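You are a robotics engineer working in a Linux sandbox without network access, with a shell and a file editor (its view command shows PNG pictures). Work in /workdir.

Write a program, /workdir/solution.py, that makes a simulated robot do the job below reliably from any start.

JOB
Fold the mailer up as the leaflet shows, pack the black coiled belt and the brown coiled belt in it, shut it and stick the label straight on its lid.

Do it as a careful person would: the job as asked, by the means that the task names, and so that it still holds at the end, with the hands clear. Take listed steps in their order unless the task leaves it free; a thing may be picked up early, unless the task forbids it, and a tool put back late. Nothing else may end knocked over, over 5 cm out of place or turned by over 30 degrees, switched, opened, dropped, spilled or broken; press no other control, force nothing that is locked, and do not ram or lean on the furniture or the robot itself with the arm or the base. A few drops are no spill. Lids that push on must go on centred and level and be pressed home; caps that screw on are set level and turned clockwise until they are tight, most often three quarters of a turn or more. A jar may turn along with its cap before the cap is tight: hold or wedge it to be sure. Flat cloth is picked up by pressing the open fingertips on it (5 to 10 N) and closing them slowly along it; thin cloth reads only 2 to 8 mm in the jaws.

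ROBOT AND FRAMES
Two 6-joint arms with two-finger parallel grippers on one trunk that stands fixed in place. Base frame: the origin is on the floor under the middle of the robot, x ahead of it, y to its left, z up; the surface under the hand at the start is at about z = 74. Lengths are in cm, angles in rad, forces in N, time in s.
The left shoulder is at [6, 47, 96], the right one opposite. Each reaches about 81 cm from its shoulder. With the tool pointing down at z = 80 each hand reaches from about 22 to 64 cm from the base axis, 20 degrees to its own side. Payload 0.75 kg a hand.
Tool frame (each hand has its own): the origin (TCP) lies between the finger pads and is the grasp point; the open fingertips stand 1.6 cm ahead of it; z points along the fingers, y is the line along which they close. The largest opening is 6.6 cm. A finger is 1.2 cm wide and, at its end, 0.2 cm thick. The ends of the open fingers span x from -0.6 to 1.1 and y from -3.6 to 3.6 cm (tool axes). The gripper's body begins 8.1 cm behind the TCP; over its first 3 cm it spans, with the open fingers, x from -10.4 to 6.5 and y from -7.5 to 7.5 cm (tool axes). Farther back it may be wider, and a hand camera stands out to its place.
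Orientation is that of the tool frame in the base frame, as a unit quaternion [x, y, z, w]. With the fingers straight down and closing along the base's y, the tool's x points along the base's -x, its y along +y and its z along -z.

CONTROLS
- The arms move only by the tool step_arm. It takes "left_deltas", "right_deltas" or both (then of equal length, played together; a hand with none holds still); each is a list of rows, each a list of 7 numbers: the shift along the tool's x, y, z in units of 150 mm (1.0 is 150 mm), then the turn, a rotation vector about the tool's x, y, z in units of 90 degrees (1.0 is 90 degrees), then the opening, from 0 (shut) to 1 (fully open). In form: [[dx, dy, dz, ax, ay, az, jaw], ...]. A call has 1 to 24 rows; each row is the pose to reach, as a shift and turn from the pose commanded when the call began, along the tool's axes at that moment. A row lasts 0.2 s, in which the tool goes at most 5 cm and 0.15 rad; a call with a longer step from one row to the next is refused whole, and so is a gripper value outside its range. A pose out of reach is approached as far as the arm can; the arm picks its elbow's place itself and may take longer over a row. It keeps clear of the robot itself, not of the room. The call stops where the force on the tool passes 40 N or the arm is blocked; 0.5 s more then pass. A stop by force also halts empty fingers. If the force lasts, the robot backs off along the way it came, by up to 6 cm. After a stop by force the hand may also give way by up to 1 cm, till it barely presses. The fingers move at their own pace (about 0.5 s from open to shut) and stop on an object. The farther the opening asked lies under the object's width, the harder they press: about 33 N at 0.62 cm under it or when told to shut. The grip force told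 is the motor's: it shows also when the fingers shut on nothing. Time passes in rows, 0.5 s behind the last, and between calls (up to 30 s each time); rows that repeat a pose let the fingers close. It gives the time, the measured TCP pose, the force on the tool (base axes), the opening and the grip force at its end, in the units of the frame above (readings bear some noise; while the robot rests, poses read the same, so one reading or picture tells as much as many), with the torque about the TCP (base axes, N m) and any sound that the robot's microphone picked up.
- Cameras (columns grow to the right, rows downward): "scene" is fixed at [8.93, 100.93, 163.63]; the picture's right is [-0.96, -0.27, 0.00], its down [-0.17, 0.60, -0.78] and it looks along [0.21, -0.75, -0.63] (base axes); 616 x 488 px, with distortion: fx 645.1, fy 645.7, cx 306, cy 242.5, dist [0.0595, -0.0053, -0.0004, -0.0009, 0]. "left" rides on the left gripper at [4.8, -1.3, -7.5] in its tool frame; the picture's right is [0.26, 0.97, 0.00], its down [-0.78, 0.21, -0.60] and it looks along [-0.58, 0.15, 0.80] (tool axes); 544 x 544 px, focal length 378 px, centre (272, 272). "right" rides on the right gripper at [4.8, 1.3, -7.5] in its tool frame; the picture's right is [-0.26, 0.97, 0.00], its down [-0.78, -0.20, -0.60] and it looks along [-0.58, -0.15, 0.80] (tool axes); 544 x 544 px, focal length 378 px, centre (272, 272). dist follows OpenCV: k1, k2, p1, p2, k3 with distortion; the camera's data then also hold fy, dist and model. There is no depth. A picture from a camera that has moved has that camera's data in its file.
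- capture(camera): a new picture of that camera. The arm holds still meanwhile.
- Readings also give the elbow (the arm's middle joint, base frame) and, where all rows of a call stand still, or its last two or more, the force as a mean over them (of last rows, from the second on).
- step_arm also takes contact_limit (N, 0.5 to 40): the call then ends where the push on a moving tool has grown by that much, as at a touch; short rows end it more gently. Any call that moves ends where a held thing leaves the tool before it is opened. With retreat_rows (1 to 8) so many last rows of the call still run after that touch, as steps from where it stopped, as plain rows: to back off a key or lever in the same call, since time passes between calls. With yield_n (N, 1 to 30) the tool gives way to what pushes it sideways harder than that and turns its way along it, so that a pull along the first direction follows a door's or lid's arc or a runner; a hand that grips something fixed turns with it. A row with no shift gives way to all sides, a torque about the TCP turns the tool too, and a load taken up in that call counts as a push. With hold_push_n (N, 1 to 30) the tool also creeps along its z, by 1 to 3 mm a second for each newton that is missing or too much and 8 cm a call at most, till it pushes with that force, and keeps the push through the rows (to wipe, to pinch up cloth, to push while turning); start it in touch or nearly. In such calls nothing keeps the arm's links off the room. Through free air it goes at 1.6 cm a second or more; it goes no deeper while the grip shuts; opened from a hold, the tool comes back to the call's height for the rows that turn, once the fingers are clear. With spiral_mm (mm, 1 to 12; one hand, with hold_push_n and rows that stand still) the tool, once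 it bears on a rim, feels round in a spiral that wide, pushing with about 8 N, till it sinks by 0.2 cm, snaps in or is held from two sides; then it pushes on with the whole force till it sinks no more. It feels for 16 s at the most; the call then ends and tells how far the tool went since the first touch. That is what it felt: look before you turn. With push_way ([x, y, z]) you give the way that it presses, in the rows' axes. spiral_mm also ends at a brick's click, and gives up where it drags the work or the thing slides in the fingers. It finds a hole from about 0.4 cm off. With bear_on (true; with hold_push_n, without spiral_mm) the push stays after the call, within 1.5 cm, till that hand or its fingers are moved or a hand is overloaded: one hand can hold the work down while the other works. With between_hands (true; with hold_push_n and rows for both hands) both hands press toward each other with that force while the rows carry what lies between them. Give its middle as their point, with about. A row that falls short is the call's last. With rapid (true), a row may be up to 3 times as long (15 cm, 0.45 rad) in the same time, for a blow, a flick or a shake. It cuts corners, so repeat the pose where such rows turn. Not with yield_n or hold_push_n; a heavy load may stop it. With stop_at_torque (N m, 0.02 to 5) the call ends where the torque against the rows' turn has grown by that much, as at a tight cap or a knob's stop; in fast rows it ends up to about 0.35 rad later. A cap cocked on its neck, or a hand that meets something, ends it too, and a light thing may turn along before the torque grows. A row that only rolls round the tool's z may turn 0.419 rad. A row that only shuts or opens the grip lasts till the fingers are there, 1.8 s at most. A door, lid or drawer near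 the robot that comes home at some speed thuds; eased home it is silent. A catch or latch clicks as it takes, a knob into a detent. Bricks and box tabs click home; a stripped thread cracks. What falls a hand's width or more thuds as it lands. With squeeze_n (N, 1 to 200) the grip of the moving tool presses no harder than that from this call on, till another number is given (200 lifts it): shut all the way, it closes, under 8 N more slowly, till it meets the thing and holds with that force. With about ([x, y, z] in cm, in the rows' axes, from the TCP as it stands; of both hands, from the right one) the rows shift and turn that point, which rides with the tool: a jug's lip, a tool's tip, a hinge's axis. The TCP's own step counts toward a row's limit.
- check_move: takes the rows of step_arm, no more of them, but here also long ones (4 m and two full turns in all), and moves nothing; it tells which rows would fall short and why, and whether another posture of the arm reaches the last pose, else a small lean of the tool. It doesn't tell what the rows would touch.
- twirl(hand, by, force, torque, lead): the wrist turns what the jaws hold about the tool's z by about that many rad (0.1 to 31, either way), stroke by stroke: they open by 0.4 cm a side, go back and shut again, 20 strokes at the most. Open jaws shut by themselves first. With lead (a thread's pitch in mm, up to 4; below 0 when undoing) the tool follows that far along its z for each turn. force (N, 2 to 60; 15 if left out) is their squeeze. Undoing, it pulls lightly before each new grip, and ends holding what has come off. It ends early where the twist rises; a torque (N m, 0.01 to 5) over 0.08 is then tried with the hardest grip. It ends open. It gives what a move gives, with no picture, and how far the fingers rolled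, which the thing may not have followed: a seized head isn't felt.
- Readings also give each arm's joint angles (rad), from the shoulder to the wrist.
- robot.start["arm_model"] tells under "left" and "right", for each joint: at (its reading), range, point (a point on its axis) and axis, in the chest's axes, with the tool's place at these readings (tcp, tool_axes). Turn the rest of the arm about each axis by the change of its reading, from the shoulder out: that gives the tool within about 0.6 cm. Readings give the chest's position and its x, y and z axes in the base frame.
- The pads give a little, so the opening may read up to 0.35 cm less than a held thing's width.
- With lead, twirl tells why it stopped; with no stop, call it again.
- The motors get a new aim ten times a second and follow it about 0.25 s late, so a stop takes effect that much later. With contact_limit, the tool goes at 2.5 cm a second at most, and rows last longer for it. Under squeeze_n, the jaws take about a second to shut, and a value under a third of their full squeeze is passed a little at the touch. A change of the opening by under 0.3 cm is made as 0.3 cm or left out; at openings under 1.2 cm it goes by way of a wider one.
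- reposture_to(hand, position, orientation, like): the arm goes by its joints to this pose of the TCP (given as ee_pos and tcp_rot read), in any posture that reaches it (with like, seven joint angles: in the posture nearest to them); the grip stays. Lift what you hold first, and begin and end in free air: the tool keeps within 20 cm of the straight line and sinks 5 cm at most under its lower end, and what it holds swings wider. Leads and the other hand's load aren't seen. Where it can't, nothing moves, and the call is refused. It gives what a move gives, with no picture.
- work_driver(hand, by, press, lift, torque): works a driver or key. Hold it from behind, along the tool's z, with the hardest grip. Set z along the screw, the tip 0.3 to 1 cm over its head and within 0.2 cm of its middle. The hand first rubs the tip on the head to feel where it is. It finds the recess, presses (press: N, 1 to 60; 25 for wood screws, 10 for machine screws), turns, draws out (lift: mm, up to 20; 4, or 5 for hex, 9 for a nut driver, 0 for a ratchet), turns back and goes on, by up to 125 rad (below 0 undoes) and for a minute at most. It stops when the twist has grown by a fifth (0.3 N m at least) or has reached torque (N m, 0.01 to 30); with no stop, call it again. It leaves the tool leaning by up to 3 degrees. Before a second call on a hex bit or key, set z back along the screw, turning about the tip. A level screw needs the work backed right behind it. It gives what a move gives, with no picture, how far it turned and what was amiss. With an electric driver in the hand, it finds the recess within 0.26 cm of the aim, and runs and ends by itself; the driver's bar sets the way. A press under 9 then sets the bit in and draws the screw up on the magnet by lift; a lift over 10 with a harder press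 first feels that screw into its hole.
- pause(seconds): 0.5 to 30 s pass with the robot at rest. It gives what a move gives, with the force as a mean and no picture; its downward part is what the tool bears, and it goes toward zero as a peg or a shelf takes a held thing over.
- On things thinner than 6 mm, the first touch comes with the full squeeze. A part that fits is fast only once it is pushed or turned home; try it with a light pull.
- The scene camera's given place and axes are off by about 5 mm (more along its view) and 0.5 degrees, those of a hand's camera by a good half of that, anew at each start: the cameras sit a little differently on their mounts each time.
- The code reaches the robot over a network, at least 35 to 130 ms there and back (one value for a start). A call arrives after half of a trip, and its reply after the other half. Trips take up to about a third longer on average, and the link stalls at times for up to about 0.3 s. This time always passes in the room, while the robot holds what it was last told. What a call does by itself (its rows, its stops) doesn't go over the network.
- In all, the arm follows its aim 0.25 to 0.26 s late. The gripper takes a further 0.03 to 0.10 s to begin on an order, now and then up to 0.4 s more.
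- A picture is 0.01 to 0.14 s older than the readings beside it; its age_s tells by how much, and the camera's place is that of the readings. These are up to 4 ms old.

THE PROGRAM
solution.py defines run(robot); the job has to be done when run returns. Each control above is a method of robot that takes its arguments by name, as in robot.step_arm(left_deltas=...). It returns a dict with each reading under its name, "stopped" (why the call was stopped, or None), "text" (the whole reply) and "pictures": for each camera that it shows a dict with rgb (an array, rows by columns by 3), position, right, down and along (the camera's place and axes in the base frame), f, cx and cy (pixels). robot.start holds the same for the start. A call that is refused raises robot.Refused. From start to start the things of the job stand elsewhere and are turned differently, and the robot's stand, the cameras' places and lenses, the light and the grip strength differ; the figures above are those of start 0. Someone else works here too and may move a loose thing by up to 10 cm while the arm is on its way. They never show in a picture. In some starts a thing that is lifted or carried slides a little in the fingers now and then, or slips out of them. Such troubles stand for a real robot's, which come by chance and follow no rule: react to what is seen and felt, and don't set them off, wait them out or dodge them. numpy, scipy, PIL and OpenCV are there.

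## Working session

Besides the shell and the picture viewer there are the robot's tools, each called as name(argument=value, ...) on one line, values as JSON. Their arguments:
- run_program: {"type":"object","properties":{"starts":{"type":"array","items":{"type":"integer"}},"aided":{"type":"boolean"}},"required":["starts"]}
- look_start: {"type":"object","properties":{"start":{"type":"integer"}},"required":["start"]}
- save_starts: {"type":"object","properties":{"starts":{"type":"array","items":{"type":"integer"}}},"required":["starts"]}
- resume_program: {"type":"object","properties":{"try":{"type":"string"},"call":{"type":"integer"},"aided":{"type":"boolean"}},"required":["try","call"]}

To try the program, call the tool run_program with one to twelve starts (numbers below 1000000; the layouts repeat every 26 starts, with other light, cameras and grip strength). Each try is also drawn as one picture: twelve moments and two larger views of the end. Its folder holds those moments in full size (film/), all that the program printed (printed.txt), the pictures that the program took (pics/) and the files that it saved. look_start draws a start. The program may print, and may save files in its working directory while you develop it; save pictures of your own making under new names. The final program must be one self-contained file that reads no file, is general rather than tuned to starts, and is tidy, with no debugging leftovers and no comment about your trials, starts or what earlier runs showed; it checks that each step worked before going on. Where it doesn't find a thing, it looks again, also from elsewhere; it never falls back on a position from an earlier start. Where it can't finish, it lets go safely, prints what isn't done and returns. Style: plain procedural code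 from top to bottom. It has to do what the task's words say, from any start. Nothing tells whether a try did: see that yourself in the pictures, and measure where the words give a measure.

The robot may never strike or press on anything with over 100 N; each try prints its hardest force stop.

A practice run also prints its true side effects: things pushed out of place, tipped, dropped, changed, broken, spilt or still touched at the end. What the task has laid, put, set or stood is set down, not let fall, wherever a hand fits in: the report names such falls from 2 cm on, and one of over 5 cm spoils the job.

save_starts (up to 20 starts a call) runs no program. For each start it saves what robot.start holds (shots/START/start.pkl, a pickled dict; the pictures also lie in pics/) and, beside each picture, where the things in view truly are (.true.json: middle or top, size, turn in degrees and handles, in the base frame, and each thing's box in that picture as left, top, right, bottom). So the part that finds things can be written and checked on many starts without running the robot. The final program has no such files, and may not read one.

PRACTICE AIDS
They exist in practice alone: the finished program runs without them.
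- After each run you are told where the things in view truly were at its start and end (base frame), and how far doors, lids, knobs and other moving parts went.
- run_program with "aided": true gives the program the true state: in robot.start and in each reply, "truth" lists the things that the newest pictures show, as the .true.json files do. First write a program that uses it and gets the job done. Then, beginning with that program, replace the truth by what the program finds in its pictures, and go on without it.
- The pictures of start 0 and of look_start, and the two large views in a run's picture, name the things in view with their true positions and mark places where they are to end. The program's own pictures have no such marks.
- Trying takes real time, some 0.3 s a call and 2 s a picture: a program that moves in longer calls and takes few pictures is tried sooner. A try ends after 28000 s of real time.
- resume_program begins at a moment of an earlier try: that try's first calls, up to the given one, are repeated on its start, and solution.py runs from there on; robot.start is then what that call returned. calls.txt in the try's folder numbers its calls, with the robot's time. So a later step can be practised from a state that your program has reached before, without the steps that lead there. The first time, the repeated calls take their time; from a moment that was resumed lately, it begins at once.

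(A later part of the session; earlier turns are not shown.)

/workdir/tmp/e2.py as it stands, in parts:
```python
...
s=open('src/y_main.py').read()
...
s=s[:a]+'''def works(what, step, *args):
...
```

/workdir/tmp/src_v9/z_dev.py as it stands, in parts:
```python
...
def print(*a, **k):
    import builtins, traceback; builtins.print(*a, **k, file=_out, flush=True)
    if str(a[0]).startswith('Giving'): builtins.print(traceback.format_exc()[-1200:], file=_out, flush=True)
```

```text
truly, at the start (base frame, cm): mailer middle [37.1, 8.1, 74.1], turned -119.0 degrees; coiled belt middle [60.0, 22.9, 74.9], turned 76.0 degrees; mailer inside top [37.4, 7.9, 74.3], turned -119.0 degrees; coiled belt middle [52.8, 40.4, 74.9], turned 120.0 degrees; label middle [32.7, -28.8, 81.5], turned -76.0 degrees; mailer left front ear middle [35.2, 21.3, 74.1], turned to -0.0 degrees (shut 90.0, open 0.0); mailer left wall top middle [44.3, 21.3, 74.1], turned to -0.0 degrees (shut 90.0, open 0.0); mailer left inner wall middle [45.8, 24.1, 74.1], turned to -0.0 degrees (shut 90.0, open 0.0); mailer left outer wall middle [42.7, 18.4, 74.1], turned to -0.0 degrees (shut 90.0, open 0.0); coiled belt middle [43.4, 40.8, 74.9], turned -130.0 degrees; mailer right inner wall middle [28.3, -8.0, 74.1], turned to -0.0 degrees (shut 90.0, open 0.0); mailer right wall top middle [29.8, -5.2, 74.1], turned to -0.0 degrees (shut 90.0, open 0.0); mailer front wall middle [30.0, 11.9, 74.1], turned to 0.0 degrees (shut 90.0, open 0.0); mailer right outer wall middle [31.4, -2.3, 74.1], turned to -0.0 degrees (shut 90.0, open 0.0); mailer left back ear middle [49.2, 13.7, 74.1], turned to 0.0 degrees (shut 90.0, open 0.0); mailer right front ear middle [24.9, 2.4, 74.1], turned to -0.0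 degrees (shut 90.0, open 0.0)
truly, at the end (base frame, cm): label middle [41.4, 4.0, 80.0], turned -64.0 degrees; label feeder middle [36.8, -27.7, 77.7], turned -76.0 degrees; coiled belt middle [43.4, 40.8, 74.9], turned -130.0 degrees; mailer left wall top middle [37.1, 13.5, 80.0], turned to 93.7 degrees (shut 90.0, open 0.0); mailer left outer wall middle [37.0, 13.8, 77.1], turned to 89.5 degrees (shut 90.0, open 0.0); mailer left lid wing middle [37.7, 12.5, 77.7], turned to 98.9 degrees (shut 90.0, open 0.0); mailer lid middle [40.8, 5.8, 79.8], turned to 91.5 degrees (shut 90.0, open 0.0); mailer back wall middle [45.3, 8.0, 77.1], turned to 91.2 degrees (shut 90.0, open 0.0); mailer front wall middle [36.0, 3.6, 77.1], turned to 89.2 degrees (shut 90.0, open 0.0); mailer tuck flap middle [36.3, 3.7, 77.0], turned to 88.1 degrees (shut 90.0, open 0.0); mailer right wall top middle [44.4, -1.9, 80.0], turned to 94.7 degrees (shut 90.0, open 0.0)
truly, parts that move: mailer left front ear turns from 90 (shut) to 0 (open) degrees: -0 at the start, -31 to 141.5 on the way, 89.4 at the end; mailer left wall top turns from 90 (shut) to 0 (open) degrees: -0 at the start, -0.2 to 98 on the way, 93.7 at the end; mailer left inner wall turns from 90 (shut) to 0 (open) degrees: -0 at the start, -0.3 to 110.1 on the way, 85.6 at the end; mailer left outer wall turns from 90 (shut) to 0 (open) degrees: -0 at the start, -1.3 to 90.6 on the way, 89.5 at the end; mailer right inner wall turns from 90 (shut) to 0 (open) degrees: -0 at the start, -0 to 109.3 on the way, 84.6 at the end; mailer right wall top turns from 90 (shut) to 0 (open) degrees: -0 at the start, -0.4 to 99 on the way, 94.7 at the end; mailer front wall turns from 90 (shut) to 0 (open) degrees: 0 at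 the start, 0 to 147.7 on the way, 89.2 at the end; mailer right outer wall turns from 90 (shut) to 0 (open) degrees: -0 at the start, -10.5 to 90.4 on the way, 89.6 at the end

start 1059: the program ran to its end; ended at 1434 s after 544 calls; force stops 0; side effects: none; picture: runs/116_start1059/film.png
truly, at the start (base frame, cm): mailer middle [35.6, 20.2, 74.1], turned -107.0 degrees; coiled belt middle [63.9, 28.4, 74.9], turned -149.0 degrees; mailer inside top [36.0, 20.1, 74.3], turned -107.0 degrees; coiled belt middle [64.4, 38.3, 74.9], turned 26.0 degrees; label middle [49.4, -21.5, 81.5], turned -126.0 degrees; mailer left wall top middle [40.0, 34.6, 74.1], turned to -0.0 degrees (shut 90.0, open 0.0); mailer left inner wall middle [40.9, 37.7, 74.1], turned to -0.0 degrees (shut 90.0, open 0.0); mailer left outer wall middle [39.0, 31.5, 74.1], turned to -0.0 degrees (shut 90.0, open 0.0); coiled belt middle [48.4, 40.8, 74.9], turned -130.0 degrees; mailer left back ear middle [46.3, 28.2, 74.1], turned to 0.0 degrees (shut 90.0, open 0.0); mailer left front ear middle [31.1, 32.8, 74.1], turned to -0.0 degrees (shut 90.0, open 0.0); mailer right inner wall middle [30.2, 2.7, 74.1], turned to -0.0 degrees (shut 90.0, open 0.0); mailer right wall top middle [31.2, 5.8, 74.1], turned to -0.0 degrees (shut 90.0, open 0.0); mailer right back ear middle [40.0, 7.6, 74.1], turned to 0.0 degrees (shut 90.0, open 0.0); mailer right outer wall middle [32.1, 8.9, 74.1], turned to -0.0 degrees (shut 90.0, open 0.0); mailer left lid wing middle [53.8, 24.9, 74.1], turned to 0.0 degrees (shut 90.0, open 0.0)
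truly, at the end (base frame, cm): label middle [41.2, 4.1, 80.0], turned -64.0 degrees; mailer left wall top middle [36.6, 13.8, 80.1], turned to 88.8 degrees (shut 90.0, open 0.0); mailer left outer wall middle [36.5, 14.1, 77.1], turned to 89.5 degrees (shut 90.0, open 0.0); coiled belt middle [48.4, 40.8, 74.9], turned -130.0 degrees; mailer left lid wing middle [37.2, 12.9, 77.7], turned to 97.6 degrees (shut 90.0, open 0.0); label feeder middle [52.9, -24.0, 77.7], turned -126.0 degrees; mailer lid middle [40.4, 6.2, 79.8], turned to 91.5 degrees (shut 90.0, open 0.0); mailer back wall middle [44.9, 8.4, 77.1], turned to 91.2 degrees (shut 90.0, open 0.0); mailer front wall middle [35.7, 3.9, 77.1], turned to 89.2 degrees (shut 90.0, open 0.0); mailer tuck flap middle [36.0, 4.0, 77.0], turned to 88.1 degrees (shut 90.0, open 0.0); mailer right wall top middle [44.1, -1.5, 80.0], turned to 94.7 degrees (shut 90.0, open 0.0)
truly, parts that move: mailer left wall top turns from 90 (shut) to 0 (open) degrees: -0 at the start, -0.2 to 98.1 on the way, 88.8 at the end; mailer left inner wall turns from 90 (shut) to 0 (open) degrees: -0 at the start, -0 to 110.2 on the way, 90.5 at the end; mailer left outer wall turns from 90 (shut) to 0 (open) degrees: -0 at the start, -1 to 90.4 on the way, 89.5 at the end; mailer left back ear turns from 90 (shut) to 0 (open) degrees: 0 at the start, -67.6 to 144.8 on the way, 89.5 at the end; mailer left front ear turns from 90 (shut) to 0 (open) degrees: -0 at the start, -26.1 to 143.7 on the way, 89.4 at the end; mailer right inner wall turns from 90 (shut) to 0 (open) degrees: -0 at the start, -0.1 to 109.6 on the way, 84.5 at the end; mailer right wall top turns from 90 (shut) to 0 (open) degrees: -0 at the start, -0.5 to 98.8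 on the way, 94.7 at the end; mailer right back ear turns from 90 (shut) to 0 (open) degrees: 0 at the start, -17.3 to 152.8 on the way, 89.5 at the end

start 1061: the program ran to its end; ended at 1679 s after 621 calls; force stops 0; side effects: none; picture: runs/116_start1061/film.png
truly, at the start (base frame, cm): mailer middle [25.0, 6.2, 74.1], turned -115.0 degrees; coiled belt middle [30.2, 31.7, 74.9], turned -88.0 degrees; mailer inside top [25.3, 6.1, 74.3], turned -115.0 degrees; coiled belt middle [48.4, 23.8, 74.9], turned -45.0 degrees; label middle [40.9, -19.2, 81.5], turned -113.0 degrees; mailer right back ear middle [27.7, -6.8, 74.1], turned to 0.0 degrees (shut 90.0, open 0.0); mailer back wall middle [32.3, 2.8, 74.1], turned to -0.0 degrees (shut 90.0, open 0.0); mailer right outer wall middle [20.0, -4.5, 74.1], turned to -0.0 degrees (shut 90.0, open 0.0); mailer right lid wing middle [35.4, -9.4, 74.1], turned to 0.0 degrees (shut 90.0, open 0.0); mailer lid middle [39.5, -0.5, 74.1], turned to -0.0 degrees (shut 90.0, open 0.0); mailer right wall top middle [18.6, -7.5, 74.1], turned to -0.0 degrees (shut 90.0, open 0.0); coiled belt middle [38.4, 40.8, 74.9], turned -130.0 degrees; mailer right inner wall middle [17.3, -10.4, 74.1], turned to -0.0 degrees (shut 90.0, open 0.0); mailer front wall middle [17.6, 9.6, 74.1], turned to 0.0 degrees (shut 90.0, open 0.0); mailer left back ear middle [36.7, 12.7, 74.1], turned to 0.0 degrees (shut 90.0, open 0.0); mailer tuck flap middle [46.4, -3.6, 74.1], turned to -0.0 degrees (shut 90.0, open 0.0)
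truly, at the end (base frame, cm): label middle [41.2, 8.3, 80.0], turned -63.0 degrees; coiled belt middle [38.4, 40.8, 74.9], turned -130.0 degrees; mailer left wall top middle [36.6, 18.0, 80.0], turned to 93.5 degrees (shut 90.0, open 0.0); mailer left outer wall middle [36.5, 18.3, 77.1], turned to 89.5 degrees (shut 90.0, open 0.0); mailer left inner wall middle [36.8, 17.6, 77.1], turned to 85.8 degrees (shut 90.0, open 0.0); mailer left lid wing middle [37.2, 17.0, 77.7], turned to 100.2 degrees (shut 90.0, open 0.0); label feeder middle [44.9, -20.9, 77.7], turned -113.0 degrees; mailer lid middle [40.4, 10.3, 79.8], turned to 91.5 degrees (shut 90.0, open 0.0); mailer front wall middle [35.7, 8.1, 77.1], turned to 89.2 degrees (shut 90.0, open 0.0); mailer tuck flap middle [36.0, 8.2, 77.0], turned to 88.1 degrees (shut 90.0, open 0.0); mailer back wall middle [44.9, 12.6, 77.1], turned to 91.2 degrees (shut 90.0, open 0.0); mailer right wall top middle [44.1, 2.7, 80.0], turned to 94.7 degrees (shut 90.0, open 0.0); mailer right inner wall middle [43.9, 3.0, 77.1], turned to 84.6 degrees (shut 90.0, open 0.0); mailer right outer wall middle [44.2, 2.4, 77.1], turned to 89.6 degrees (shut 90.0, open 0.0)
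truly, parts that move: mailer right back ear turns from 90 (shut) to 0 (open) degrees: 0 at the start, -11.8 to 151.5 on the way, 89.5 at the end; mailer back wall turns from 90 (shut) to 0 (open) degrees: -0 at the start, -0 to 102.2 on the way, 91.2 at the end; mailer right outer wall turns from 90 (shut) to 0 (open) degrees: -0 at the start, -5.3 to 90.4 on the way, 89.6 at the end; mailer right lid wing turns from 90 (shut) to 0 (open) degrees: 0 at the start, -0.7 to 166.3 on the way, 98.8 at the end; mailer lid turns from 90 (shut) to 0 (open) degrees: -0 at the start, -8 to 91.5 on the way, 91.5 at the end; mailer right wall top turns from 90 (shut) to 0 (open) degrees: -0 at the start, -0.4 to 99 on the way, 94.7 at the end; mailer right inner wall turns from 90 (shut) to 0 (open) degrees: -0 at the start, -0.2 to 110.3 on the way, 84.6 at the end; mailer front wall turns from 90 (shut) to 0 (open) degrees: 0 at the start, 0 to 147 on the way, 89.2 at the end

start 1062: the program ran to its end; ended at 1598 s after 636 calls; force stops 0; side effects: none; picture: runs/116_start1062/film.png
truly, at the start (base frame, cm): mailer middle [35.8, 5.5, 74.1], turned -59.0 degrees; coiled belt middle [27.1, 32.5, 74.9], turned -81.0 degrees; mailer inside top [36.2, 5.7, 74.3], turned -59.0 degrees; coiled belt middle [55.5, 34.1, 74.9], turned 162.0 degrees; label middle [29.9, -32.8, 81.5], turned -90.0 degrees; coiled belt middle [43.4, 35.8, 74.9], turned -130.0 degrees; mailer left back ear middle [37.0, 18.8, 74.1], turned to 0.0 degrees (shut 90.0, open 0.0); mailer left lid wing middle [44.4, 22.3, 74.1], turned to 0.0 degrees (shut 90.0, open 0.0); mailer left inner wall middle [26.3, 21.1, 74.1], turned to -0.0 degrees (shut 90.0, open 0.0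); mailer left wall top middle [27.9, 18.3, 74.1], turned to -0.0 degrees (shut 90.0, open 0.0); mailer left outer wall middle [29.7, 15.5, 74.1], turned to -0.0 degrees (shut 90.0, open 0.0); mailer lid middle [49.5, 13.9, 74.1], turned to -0.0 degrees (shut 90.0, open 0.0); mailer front wall middle [28.9, 1.3, 74.1], turned to 0.0 degrees (shut 90.0, open 0.0); mailer back wall middle [42.7, 9.7, 74.1], turned to -0.0 degrees (shut 90.0, open 0.0); mailer right front ear middle [34.7, -7.8, 74.1], turned to -0.0 degrees (shut 90.0, open 0.0); mailer left front ear middle [23.4, 10.5, 74.1], turned to -0.0 degrees (shut 90.0, open 0.0)
truly, at the end (base frame, cm): label middle [41.1, 4.8, 80.0], turned -71.0 degrees; label feeder middle [34.2, -32.8, 77.7], turned -90.0 degrees; coiled belt middle [43.4, 35.8, 74.9], turned -130.0 degrees; mailer left wall top middle [37.8, 15.0, 80.0], turned to 93.7 degrees (shut 90.0, open 0.0); mailer left outer wall middle [37.7, 15.3, 77.1], turned to 89.5 degrees (shut 90.0, open 0.0); mailer left lid wing middle [38.3, 14.0, 77.7], turned to 99.1 degrees (shut 90.0, open 0.0); mailer lid middle [40.5, 6.9, 79.8], turned to 91.5 degrees (shut 90.0, open 0.0); mailer front wall middle [35.5, 5.3, 77.1], turned to 89.3 degrees (shut 90.0, open 0.0); mailer tuck flap middle [35.8, 5.4, 77.0], turned to 88.0 degrees (shut 90.0, open 0.0); mailer back wall middle [45.3, 8.5, 77.1], turned to 91.2 degrees (shut 90.0, open 0.0); mailer right wall top middle [43.0, -1.2, 80.0], turned to 94.8 degrees (shut 90.0, open 0.0)
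truly, parts that move: mailer left back ear turns from 90 (shut) to 0 (open) degrees: 0 at the start, -68.2 to 147.3 on the way, 89.5 at the end; mailer left lid wing turns from 90 (shut) to 0 (open) degrees: 0 at the start, 0 to 166.7 on the way, 99.1 at the end; mailer left inner wall turns from 90 (shut) to 0 (open) degrees: -0 at the start, -0.2 to 110.1 on the way, 85.6 at the end; mailer left wall top turns from 90 (shut) to 0 (open) degrees: -0 at the start, -0.2 to 96.6 on the way, 93.7 at the end; mailer left outer wall turns from 90 (shut) to 0 (open) degrees: -0 at the start, -1.4 to 90.8 on the way, 89.5 at the end; mailer lid turns from 90 (shut) to 0 (open) degrees: -0 at the start, -9.1 to 91.5 on the way, 91.5 at the end; mailer front wall turns from 90 (shut) to 0 (open) degrees: 0 at the start, 0 to 146.6 on the way, 89.3 at the end; mailer back wall turns from 90 (shut) to 0 (open) degrees: -0 at the start, -0 to 143.3 on the way, 91.2 at the end
Trying to find the things: the label or a belt is not seen
Trying to stand the front wall up: pry front wall did not work

start 1063: the program ran to its end; ended at 1530 s after 572 calls; force stops 0; side effects: none; picture: runs/116_start1063/film.png
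truly, at the start (base frame, cm): mailer middle [33.1, 8.4, 74.1], turned -89.0 degrees; coiled belt middle [63.9, 22.3, 74.9], turned -74.0 degrees; mailer inside top [33.5, 8.4, 74.3], turned -89.0 degrees; coiled belt middle [46.9, 26.3, 74.9], turned -61.0 degrees; label middle [49.8, -27.4, 81.5], turned -73.0 degrees; mailer right wall top middle [33.3, -6.7, 74.1], turned to -0.0 degrees (shut 90.0, open 0.0); mailer right inner wall middle [33.4, -9.9, 74.1], turned to -0.0 degrees (shut 90.0, open 0.0); mailer right outer wall middle [33.3, -3.4, 74.1], turned to -0.0 degrees (shut 90.0, open 0.0); mailer right back ear middle [41.2, -2.3, 74.1], turned to 0.0 degrees (shut 90.0, open 0.0); coiled belt middle [48.4, 35.8, 74.9], turned -130.0 degrees; mailer right front ear middle [25.3, -2.5, 74.1], turned to -0.0 degrees (shut 90.0, open 0.0); mailer left inner wall middle [32.8, 26.6, 74.1], turned to -0.0 degrees (shut 90.0, open 0.0); mailer left back ear middle [40.9, 19.2, 74.1], turned to 0.0 degrees (shut 90.0, open 0.0); mailer left wall top middle [32.9, 23.5, 74.1], turned to -0.0 degrees (shut 90.0, open 0.0); mailer left outer wall middle [32.9, 20.2, 74.1], turned to -0.0 degrees (shut 90.0, open 0.0); mailer left lid wing middle [49.0, 18.5, 74.1], turned to 0.0 degrees (shut 90.0, open 0.0)
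truly, at the end (base frame, cm): label middle [42.0, 5.6, 80.0], turned -76.0 degrees; mailer left wall top middle [39.5, 16.1, 80.0], turned to 91.5 degrees (shut 90.0, open 0.0); mailer left outer wall middle [39.4, 16.4, 77.1], turned to 89.5 degrees (shut 90.0, open 0.0); coiled belt middle [48.4, 35.8, 74.9], turned -130.0 degrees; mailer left lid wing middle [39.9, 15.0, 77.7], turned to 97.0 degrees (shut 90.0, open 0.0); label feeder middle [53.9, -26.2, 77.7], turned -73.0 degrees; mailer lid middle [41.5, 7.8, 79.8], turned to 91.5 degrees (shut 90.0, open 0.0); mailer front wall middle [36.4, 6.6, 77.1], turned to 89.3 degrees (shut 90.0, open 0.0); mailer tuck flap middle [36.7, 6.7, 77.0], turned to 88.1 degrees (shut 90.0, open 0.0); mailer back wall middle [46.4, 8.9, 77.1], turned to 91.2 degrees (shut 90.0, open 0.0); mailer right wall top middle [43.3, -0.5, 80.0], turned to 94.8 degrees (shut 90.0, open 0.0)
truly, parts that move: mailer right wall top turns from 90 (shut) to 0 (open) degrees: -0 at the start, -0.6 to 99.3 on the way, 94.8 at the end; mailer right inner wall turns from 90 (shut) to 0 (open) degrees: -0 at the start, -0 to 109.4 on the way, 84.5 at the end; mailer right outer wall turns from 90 (shut) to 0 (open) degrees: -0 at the start, -11.5 to 90.4 on the way, 89.6 at the end; mailer right back ear turns from 90 (shut) to 0 (open) degrees: 0 at the start, -16.5 to 151.8 on the way, 89.5 at the end; mailer right front ear turns from 90 (shut) to 0 (open) degrees: -0 at the start, -19 to 134.6 on the way, 89.4 at the end; mailer left inner wall turns from 90 (shut) to 0 (open) degrees: -0 at the start, -0.2 to 109.9 on the way, 87.8 at the end; mailer left back ear turns from 90 (shut) to 0 (open) degrees: 0 at the start, -68.2 to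 147.2 on the way, 89.5 at the end; mailer left wall top turns from 90 (shut) to 0 (open) degrees: -0 at the start, -0.5 to 93.8 on the way, 91.5 at the end
Trying to pack the black belt: missed the black belt
Trying to pack the black belt: the black belt has moved

start 1064: the program ran to its end; ended at 1414 s after 537 calls; force stops 0; side effects: none; picture: runs/116_start1064/film.png
truly, at the start (base frame, cm): mailer middle [31.6, 7.8, 74.1], turned -72.0 degrees; coiled belt middle [34.2, 46.2, 74.9], turned -89.0 degrees; mailer inside top [32.0, 7.9, 74.3], turned -72.0 degrees; coiled belt middle [29.7, 36.5, 74.9], turned 74.0 degrees; label middle [37.1, -29.0, 81.5], turned -89.0 degrees; coiled belt middle [43.4, 40.8, 74.9], turned -130.0 degrees; mailer right front ear middle [27.2, -4.9, 74.1], turned to -0.0 degrees (shut 90.0, open 0.0); mailer left lid wing middle [43.9, 22.0, 74.1], turned to 0.0 degrees (shut 90.0, open 0.0); mailer right outer wall middle [35.2, -3.5, 74.1], turned to -0.0 degrees (shut 90.0, open 0.0); mailer front wall middle [23.9, 5.3, 74.1], turned to 0.0 degrees (shut 90.0, open 0.0); mailer right wall top middle [36.1, -6.6, 74.1], turned to -0.0 degrees (shut 90.0, open 0.0); mailer left back ear middle [35.9, 20.4, 74.1], turned to 0.0 degrees (shut 90.0, open 0.0); mailer right inner wall middle [37.1, -9.7, 74.1], turned to -0.0 degrees (shut 90.0, open 0.0); mailer right back ear middle [42.4, -0.1, 74.1], turned to 0.0 degrees (shut 90.0, open 0.0); mailer back wall middle [39.3, 10.2, 74.1], turned to -0.0 degrees (shut 90.0, open 0.0); mailer left inner wall middle [26.1, 25.2, 74.1], turned to -0.0 degrees (shut 90.0, open 0.0)
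truly, at the end (base frame, cm): label middle [41.4, 7.8, 80.0], turned -65.0 degrees; label feeder middle [41.4, -28.9, 77.7], turned -89.0 degrees; mailer left wall top middle [37.0, 17.6, 80.0], turned to 93.7 degrees (shut 90.0, open 0.0); mailer left outer wall middle [36.9, 17.9, 77.1], turned to 89.5 degrees (shut 90.0, open 0.0); mailer left lid wing middle [37.6, 16.7, 77.7], turned to 97.0 degrees (shut 90.0, open 0.0); mailer lid middle [40.6, 9.9, 79.8], turned to 91.5 degrees (shut 90.0, open 0.0); mailer front wall middle [35.9, 7.7, 77.1], turned to 89.3 degrees (shut 90.0, open 0.0); mailer tuck flap middle [36.2, 7.8, 77.0], turned to 88.1 degrees (shut 90.0, open 0.0); mailer back wall middle [45.2, 12.1, 77.1], turned to 91.2 degrees (shut 90.0, open 0.0); mailer right wall top middle [44.2, 2.2, 80.0], turned to 94.8 degrees (shut 90.0, open 0.0); mailer right inner wall middle [44.1, 2.6, 77.1], turned to 84.5 degrees (shut 90.0, open 0.0)
truly, parts that move: mailer right front ear turns from 90 (shut) to 0 (open) degrees: -0 at the start, -26.2 to 132.8 on the way, 89.4 at the end; mailer left lid wing turns from 90 (shut) to 0 (open) degrees: 0 at the start, 0 to 163.2 on the way, 97 at the end; mailer right outer wall turns from 90 (shut) to 0 (open) degrees: -0 at the start, -10.6 to 90.5 on the way, 89.6 at the end; mailer front wall turns from 90 (shut) to 0 (open) degrees: 0 at the start, 0 to 145.8 on the way, 89.3 at the end; mailer right wall top turns from 90 (shut) to 0 (open) degrees: -0 at the start, -0.7 to 99.5 on the way, 94.8 at the end; mailer left back ear turns from 90 (shut) to 0 (open) degrees: 0 at the start, -67.1 to 143.8 on the way, 89.5 at the end; mailer right inner wall turns from 90 (shut) to 0 (open) degrees: -0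 at the start, -0 to 109.8 on the way, 84.5 at the end; mailer right back ear turns from 90 (shut) to 0 (open) degrees: 0 at the start, -17.3 to 153.7 on the way, 89.5 at the end
```

```bash
cd /workdir && cmp solution.py tmp/final_v2.py && cmp solution.py runs/116_start1064/solution.py && echo same && python3 - <<'EOF'
import cv2,glob,numpy as np
for k,out,g in ((-2,'s',0.8),(-16,'s2',0.7)):
    tiles=[]
    for d in sorted(glob.glob('/workdir/runs/116_*')):
        fs=sorted(glob.glob(d+'/pics/*.png'), key=lambda f:int(f.split('/')[-1].split('_')[0]))
        im=np.uint8(255*(cv2.imread(fs[k])/255.)**g)
        t=cv2.resize(im,(320,320),interpolation=cv2.INTER_AREA); cv2.putText(t,d[-4:],(5,20),0,0.6,(0,255,255),2); tiles.append(t)
    cv2.imwrite('/workdir/tmp/%s.png'%out,np.vstack([np.hstack(tiles[i:i+4]) for i in range(0,12,4)]))
# label against the mailer, from the reported true places of front and back wall
rows={1049:((36.4,7.9),(46.3,10.5),-75),1050:((37.9,4.5),(47.2,8.8),-65),1053:((36.8,5.7),(46.5,9.1),-70),1054:((35.3,7.1),(44.5,11.8),-63),1055:((36.9,5.9),(46.5,9.5),-70),1056:((36.3,5.8),(46.3,8.2),-77),1057:((36.0,3.6),(45.3,8.0),-64),1059:((35.7,3.9),(44.9,8.4),-64),1061:((35.7,8.1),(44.9,12.6),-63),1062:((35.5,5.3),(45.3,8.5),-71),1063:((36.4,6.6),(46.4,8.9),-76),1064:((35.9,7.7),(45.2,12.1),-65)}
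print({k:round(y+90-np.degrees(np.arctan2(b[1]-f[1],b[0]-f[0])),1) for k,(f,b,y) in rows.items()})
EOF
grep -H . runs/11[56]_*/printed.txt | cut -c6-120
```

```text
same
{1049: np.float64(0.3), 1050: np.float64(0.2), 1053: np.float64(0.7), 1054: np.float64(-0.1), 1055: np.float64(-0.6), 1056: np.float64(-0.5), 1057: np.float64(0.7), 1059: np.float64(-0.1), 1061: np.float64(0.9), 1062: np.float64(0.9), 1063: np.float64(1.0), 1064: np.float64(-0.3)}
115_start1039/printed.txt:Trying to lock the left wall: right back wall did not work
115_start1040/printed.txt:Trying to pack the black belt: missed the black belt
115_start1040/printed.txt:Trying to pack the black belt: the black belt has moved
115_start1043/printed.txt:Trying to put the brown belt aside: missed the brown belt
115_start1043/printed.txt:Trying to put the brown belt aside: the brown belt has moved
116_start1049/printed.txt:Trying to stand the front wall up: pry front wall did not work
116_start1049/printed.txt:Trying to pack the brown belt: missed the brown belt
116_start1049/printed.txt:Trying to pack the brown belt: the brown belt has moved
116_start1055/printed.txt:Trying to put the brown belt aside: missed the brown belt
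116_start1055/printed.txt:Trying to put the brown belt aside: the brown belt has moved
116_start1055/printed.txt:Trying to put the brown belt aside: the brown belt has moved
116_start1056/printed.txt:Trying to lock the right wall: lift side wall did not work
116_start1062/printed.txt:Trying to find the things: the label or a belt is not seen
116_start1062/printed.txt:Trying to stand the front wall up: pry front wall did not work
116_start1063/printed.txt:Trying to pack the black belt: missed the black belt
116_start1063/printed.txt:Trying to pack the black belt: the black belt has moved
```

View /workdir/tmp/s.png

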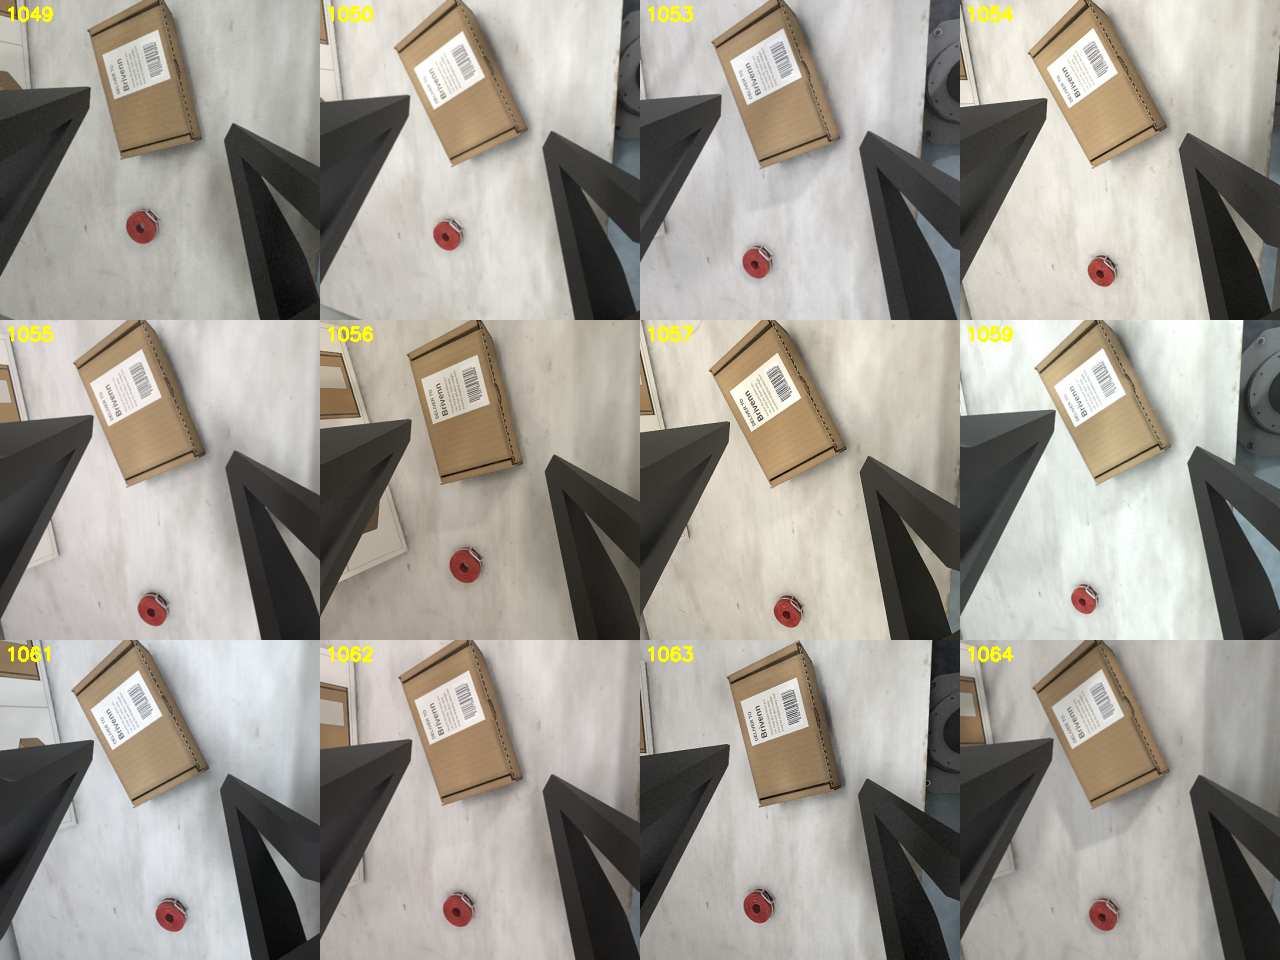

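View /workdir/tmp/s2.png

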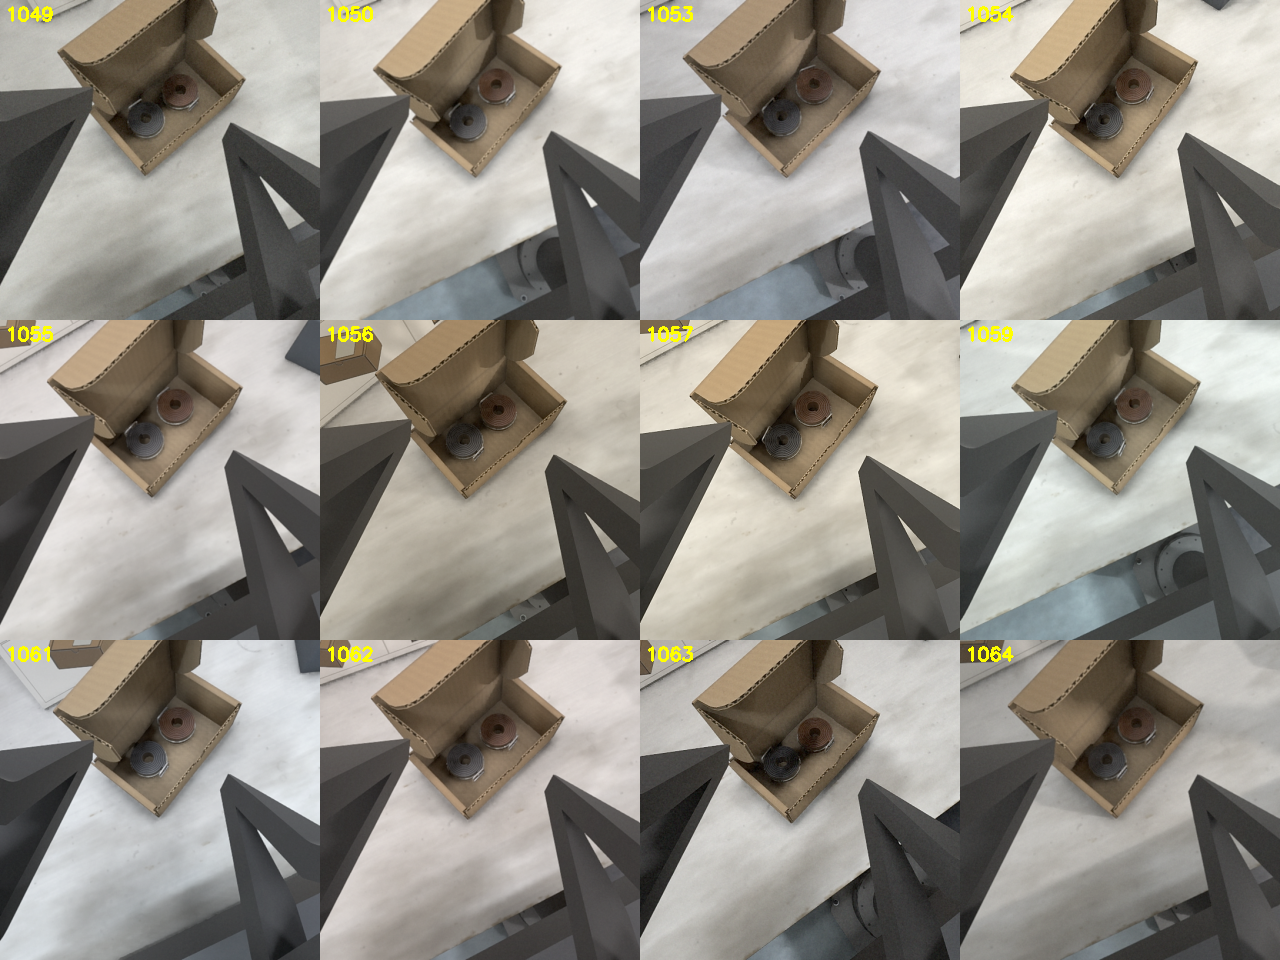

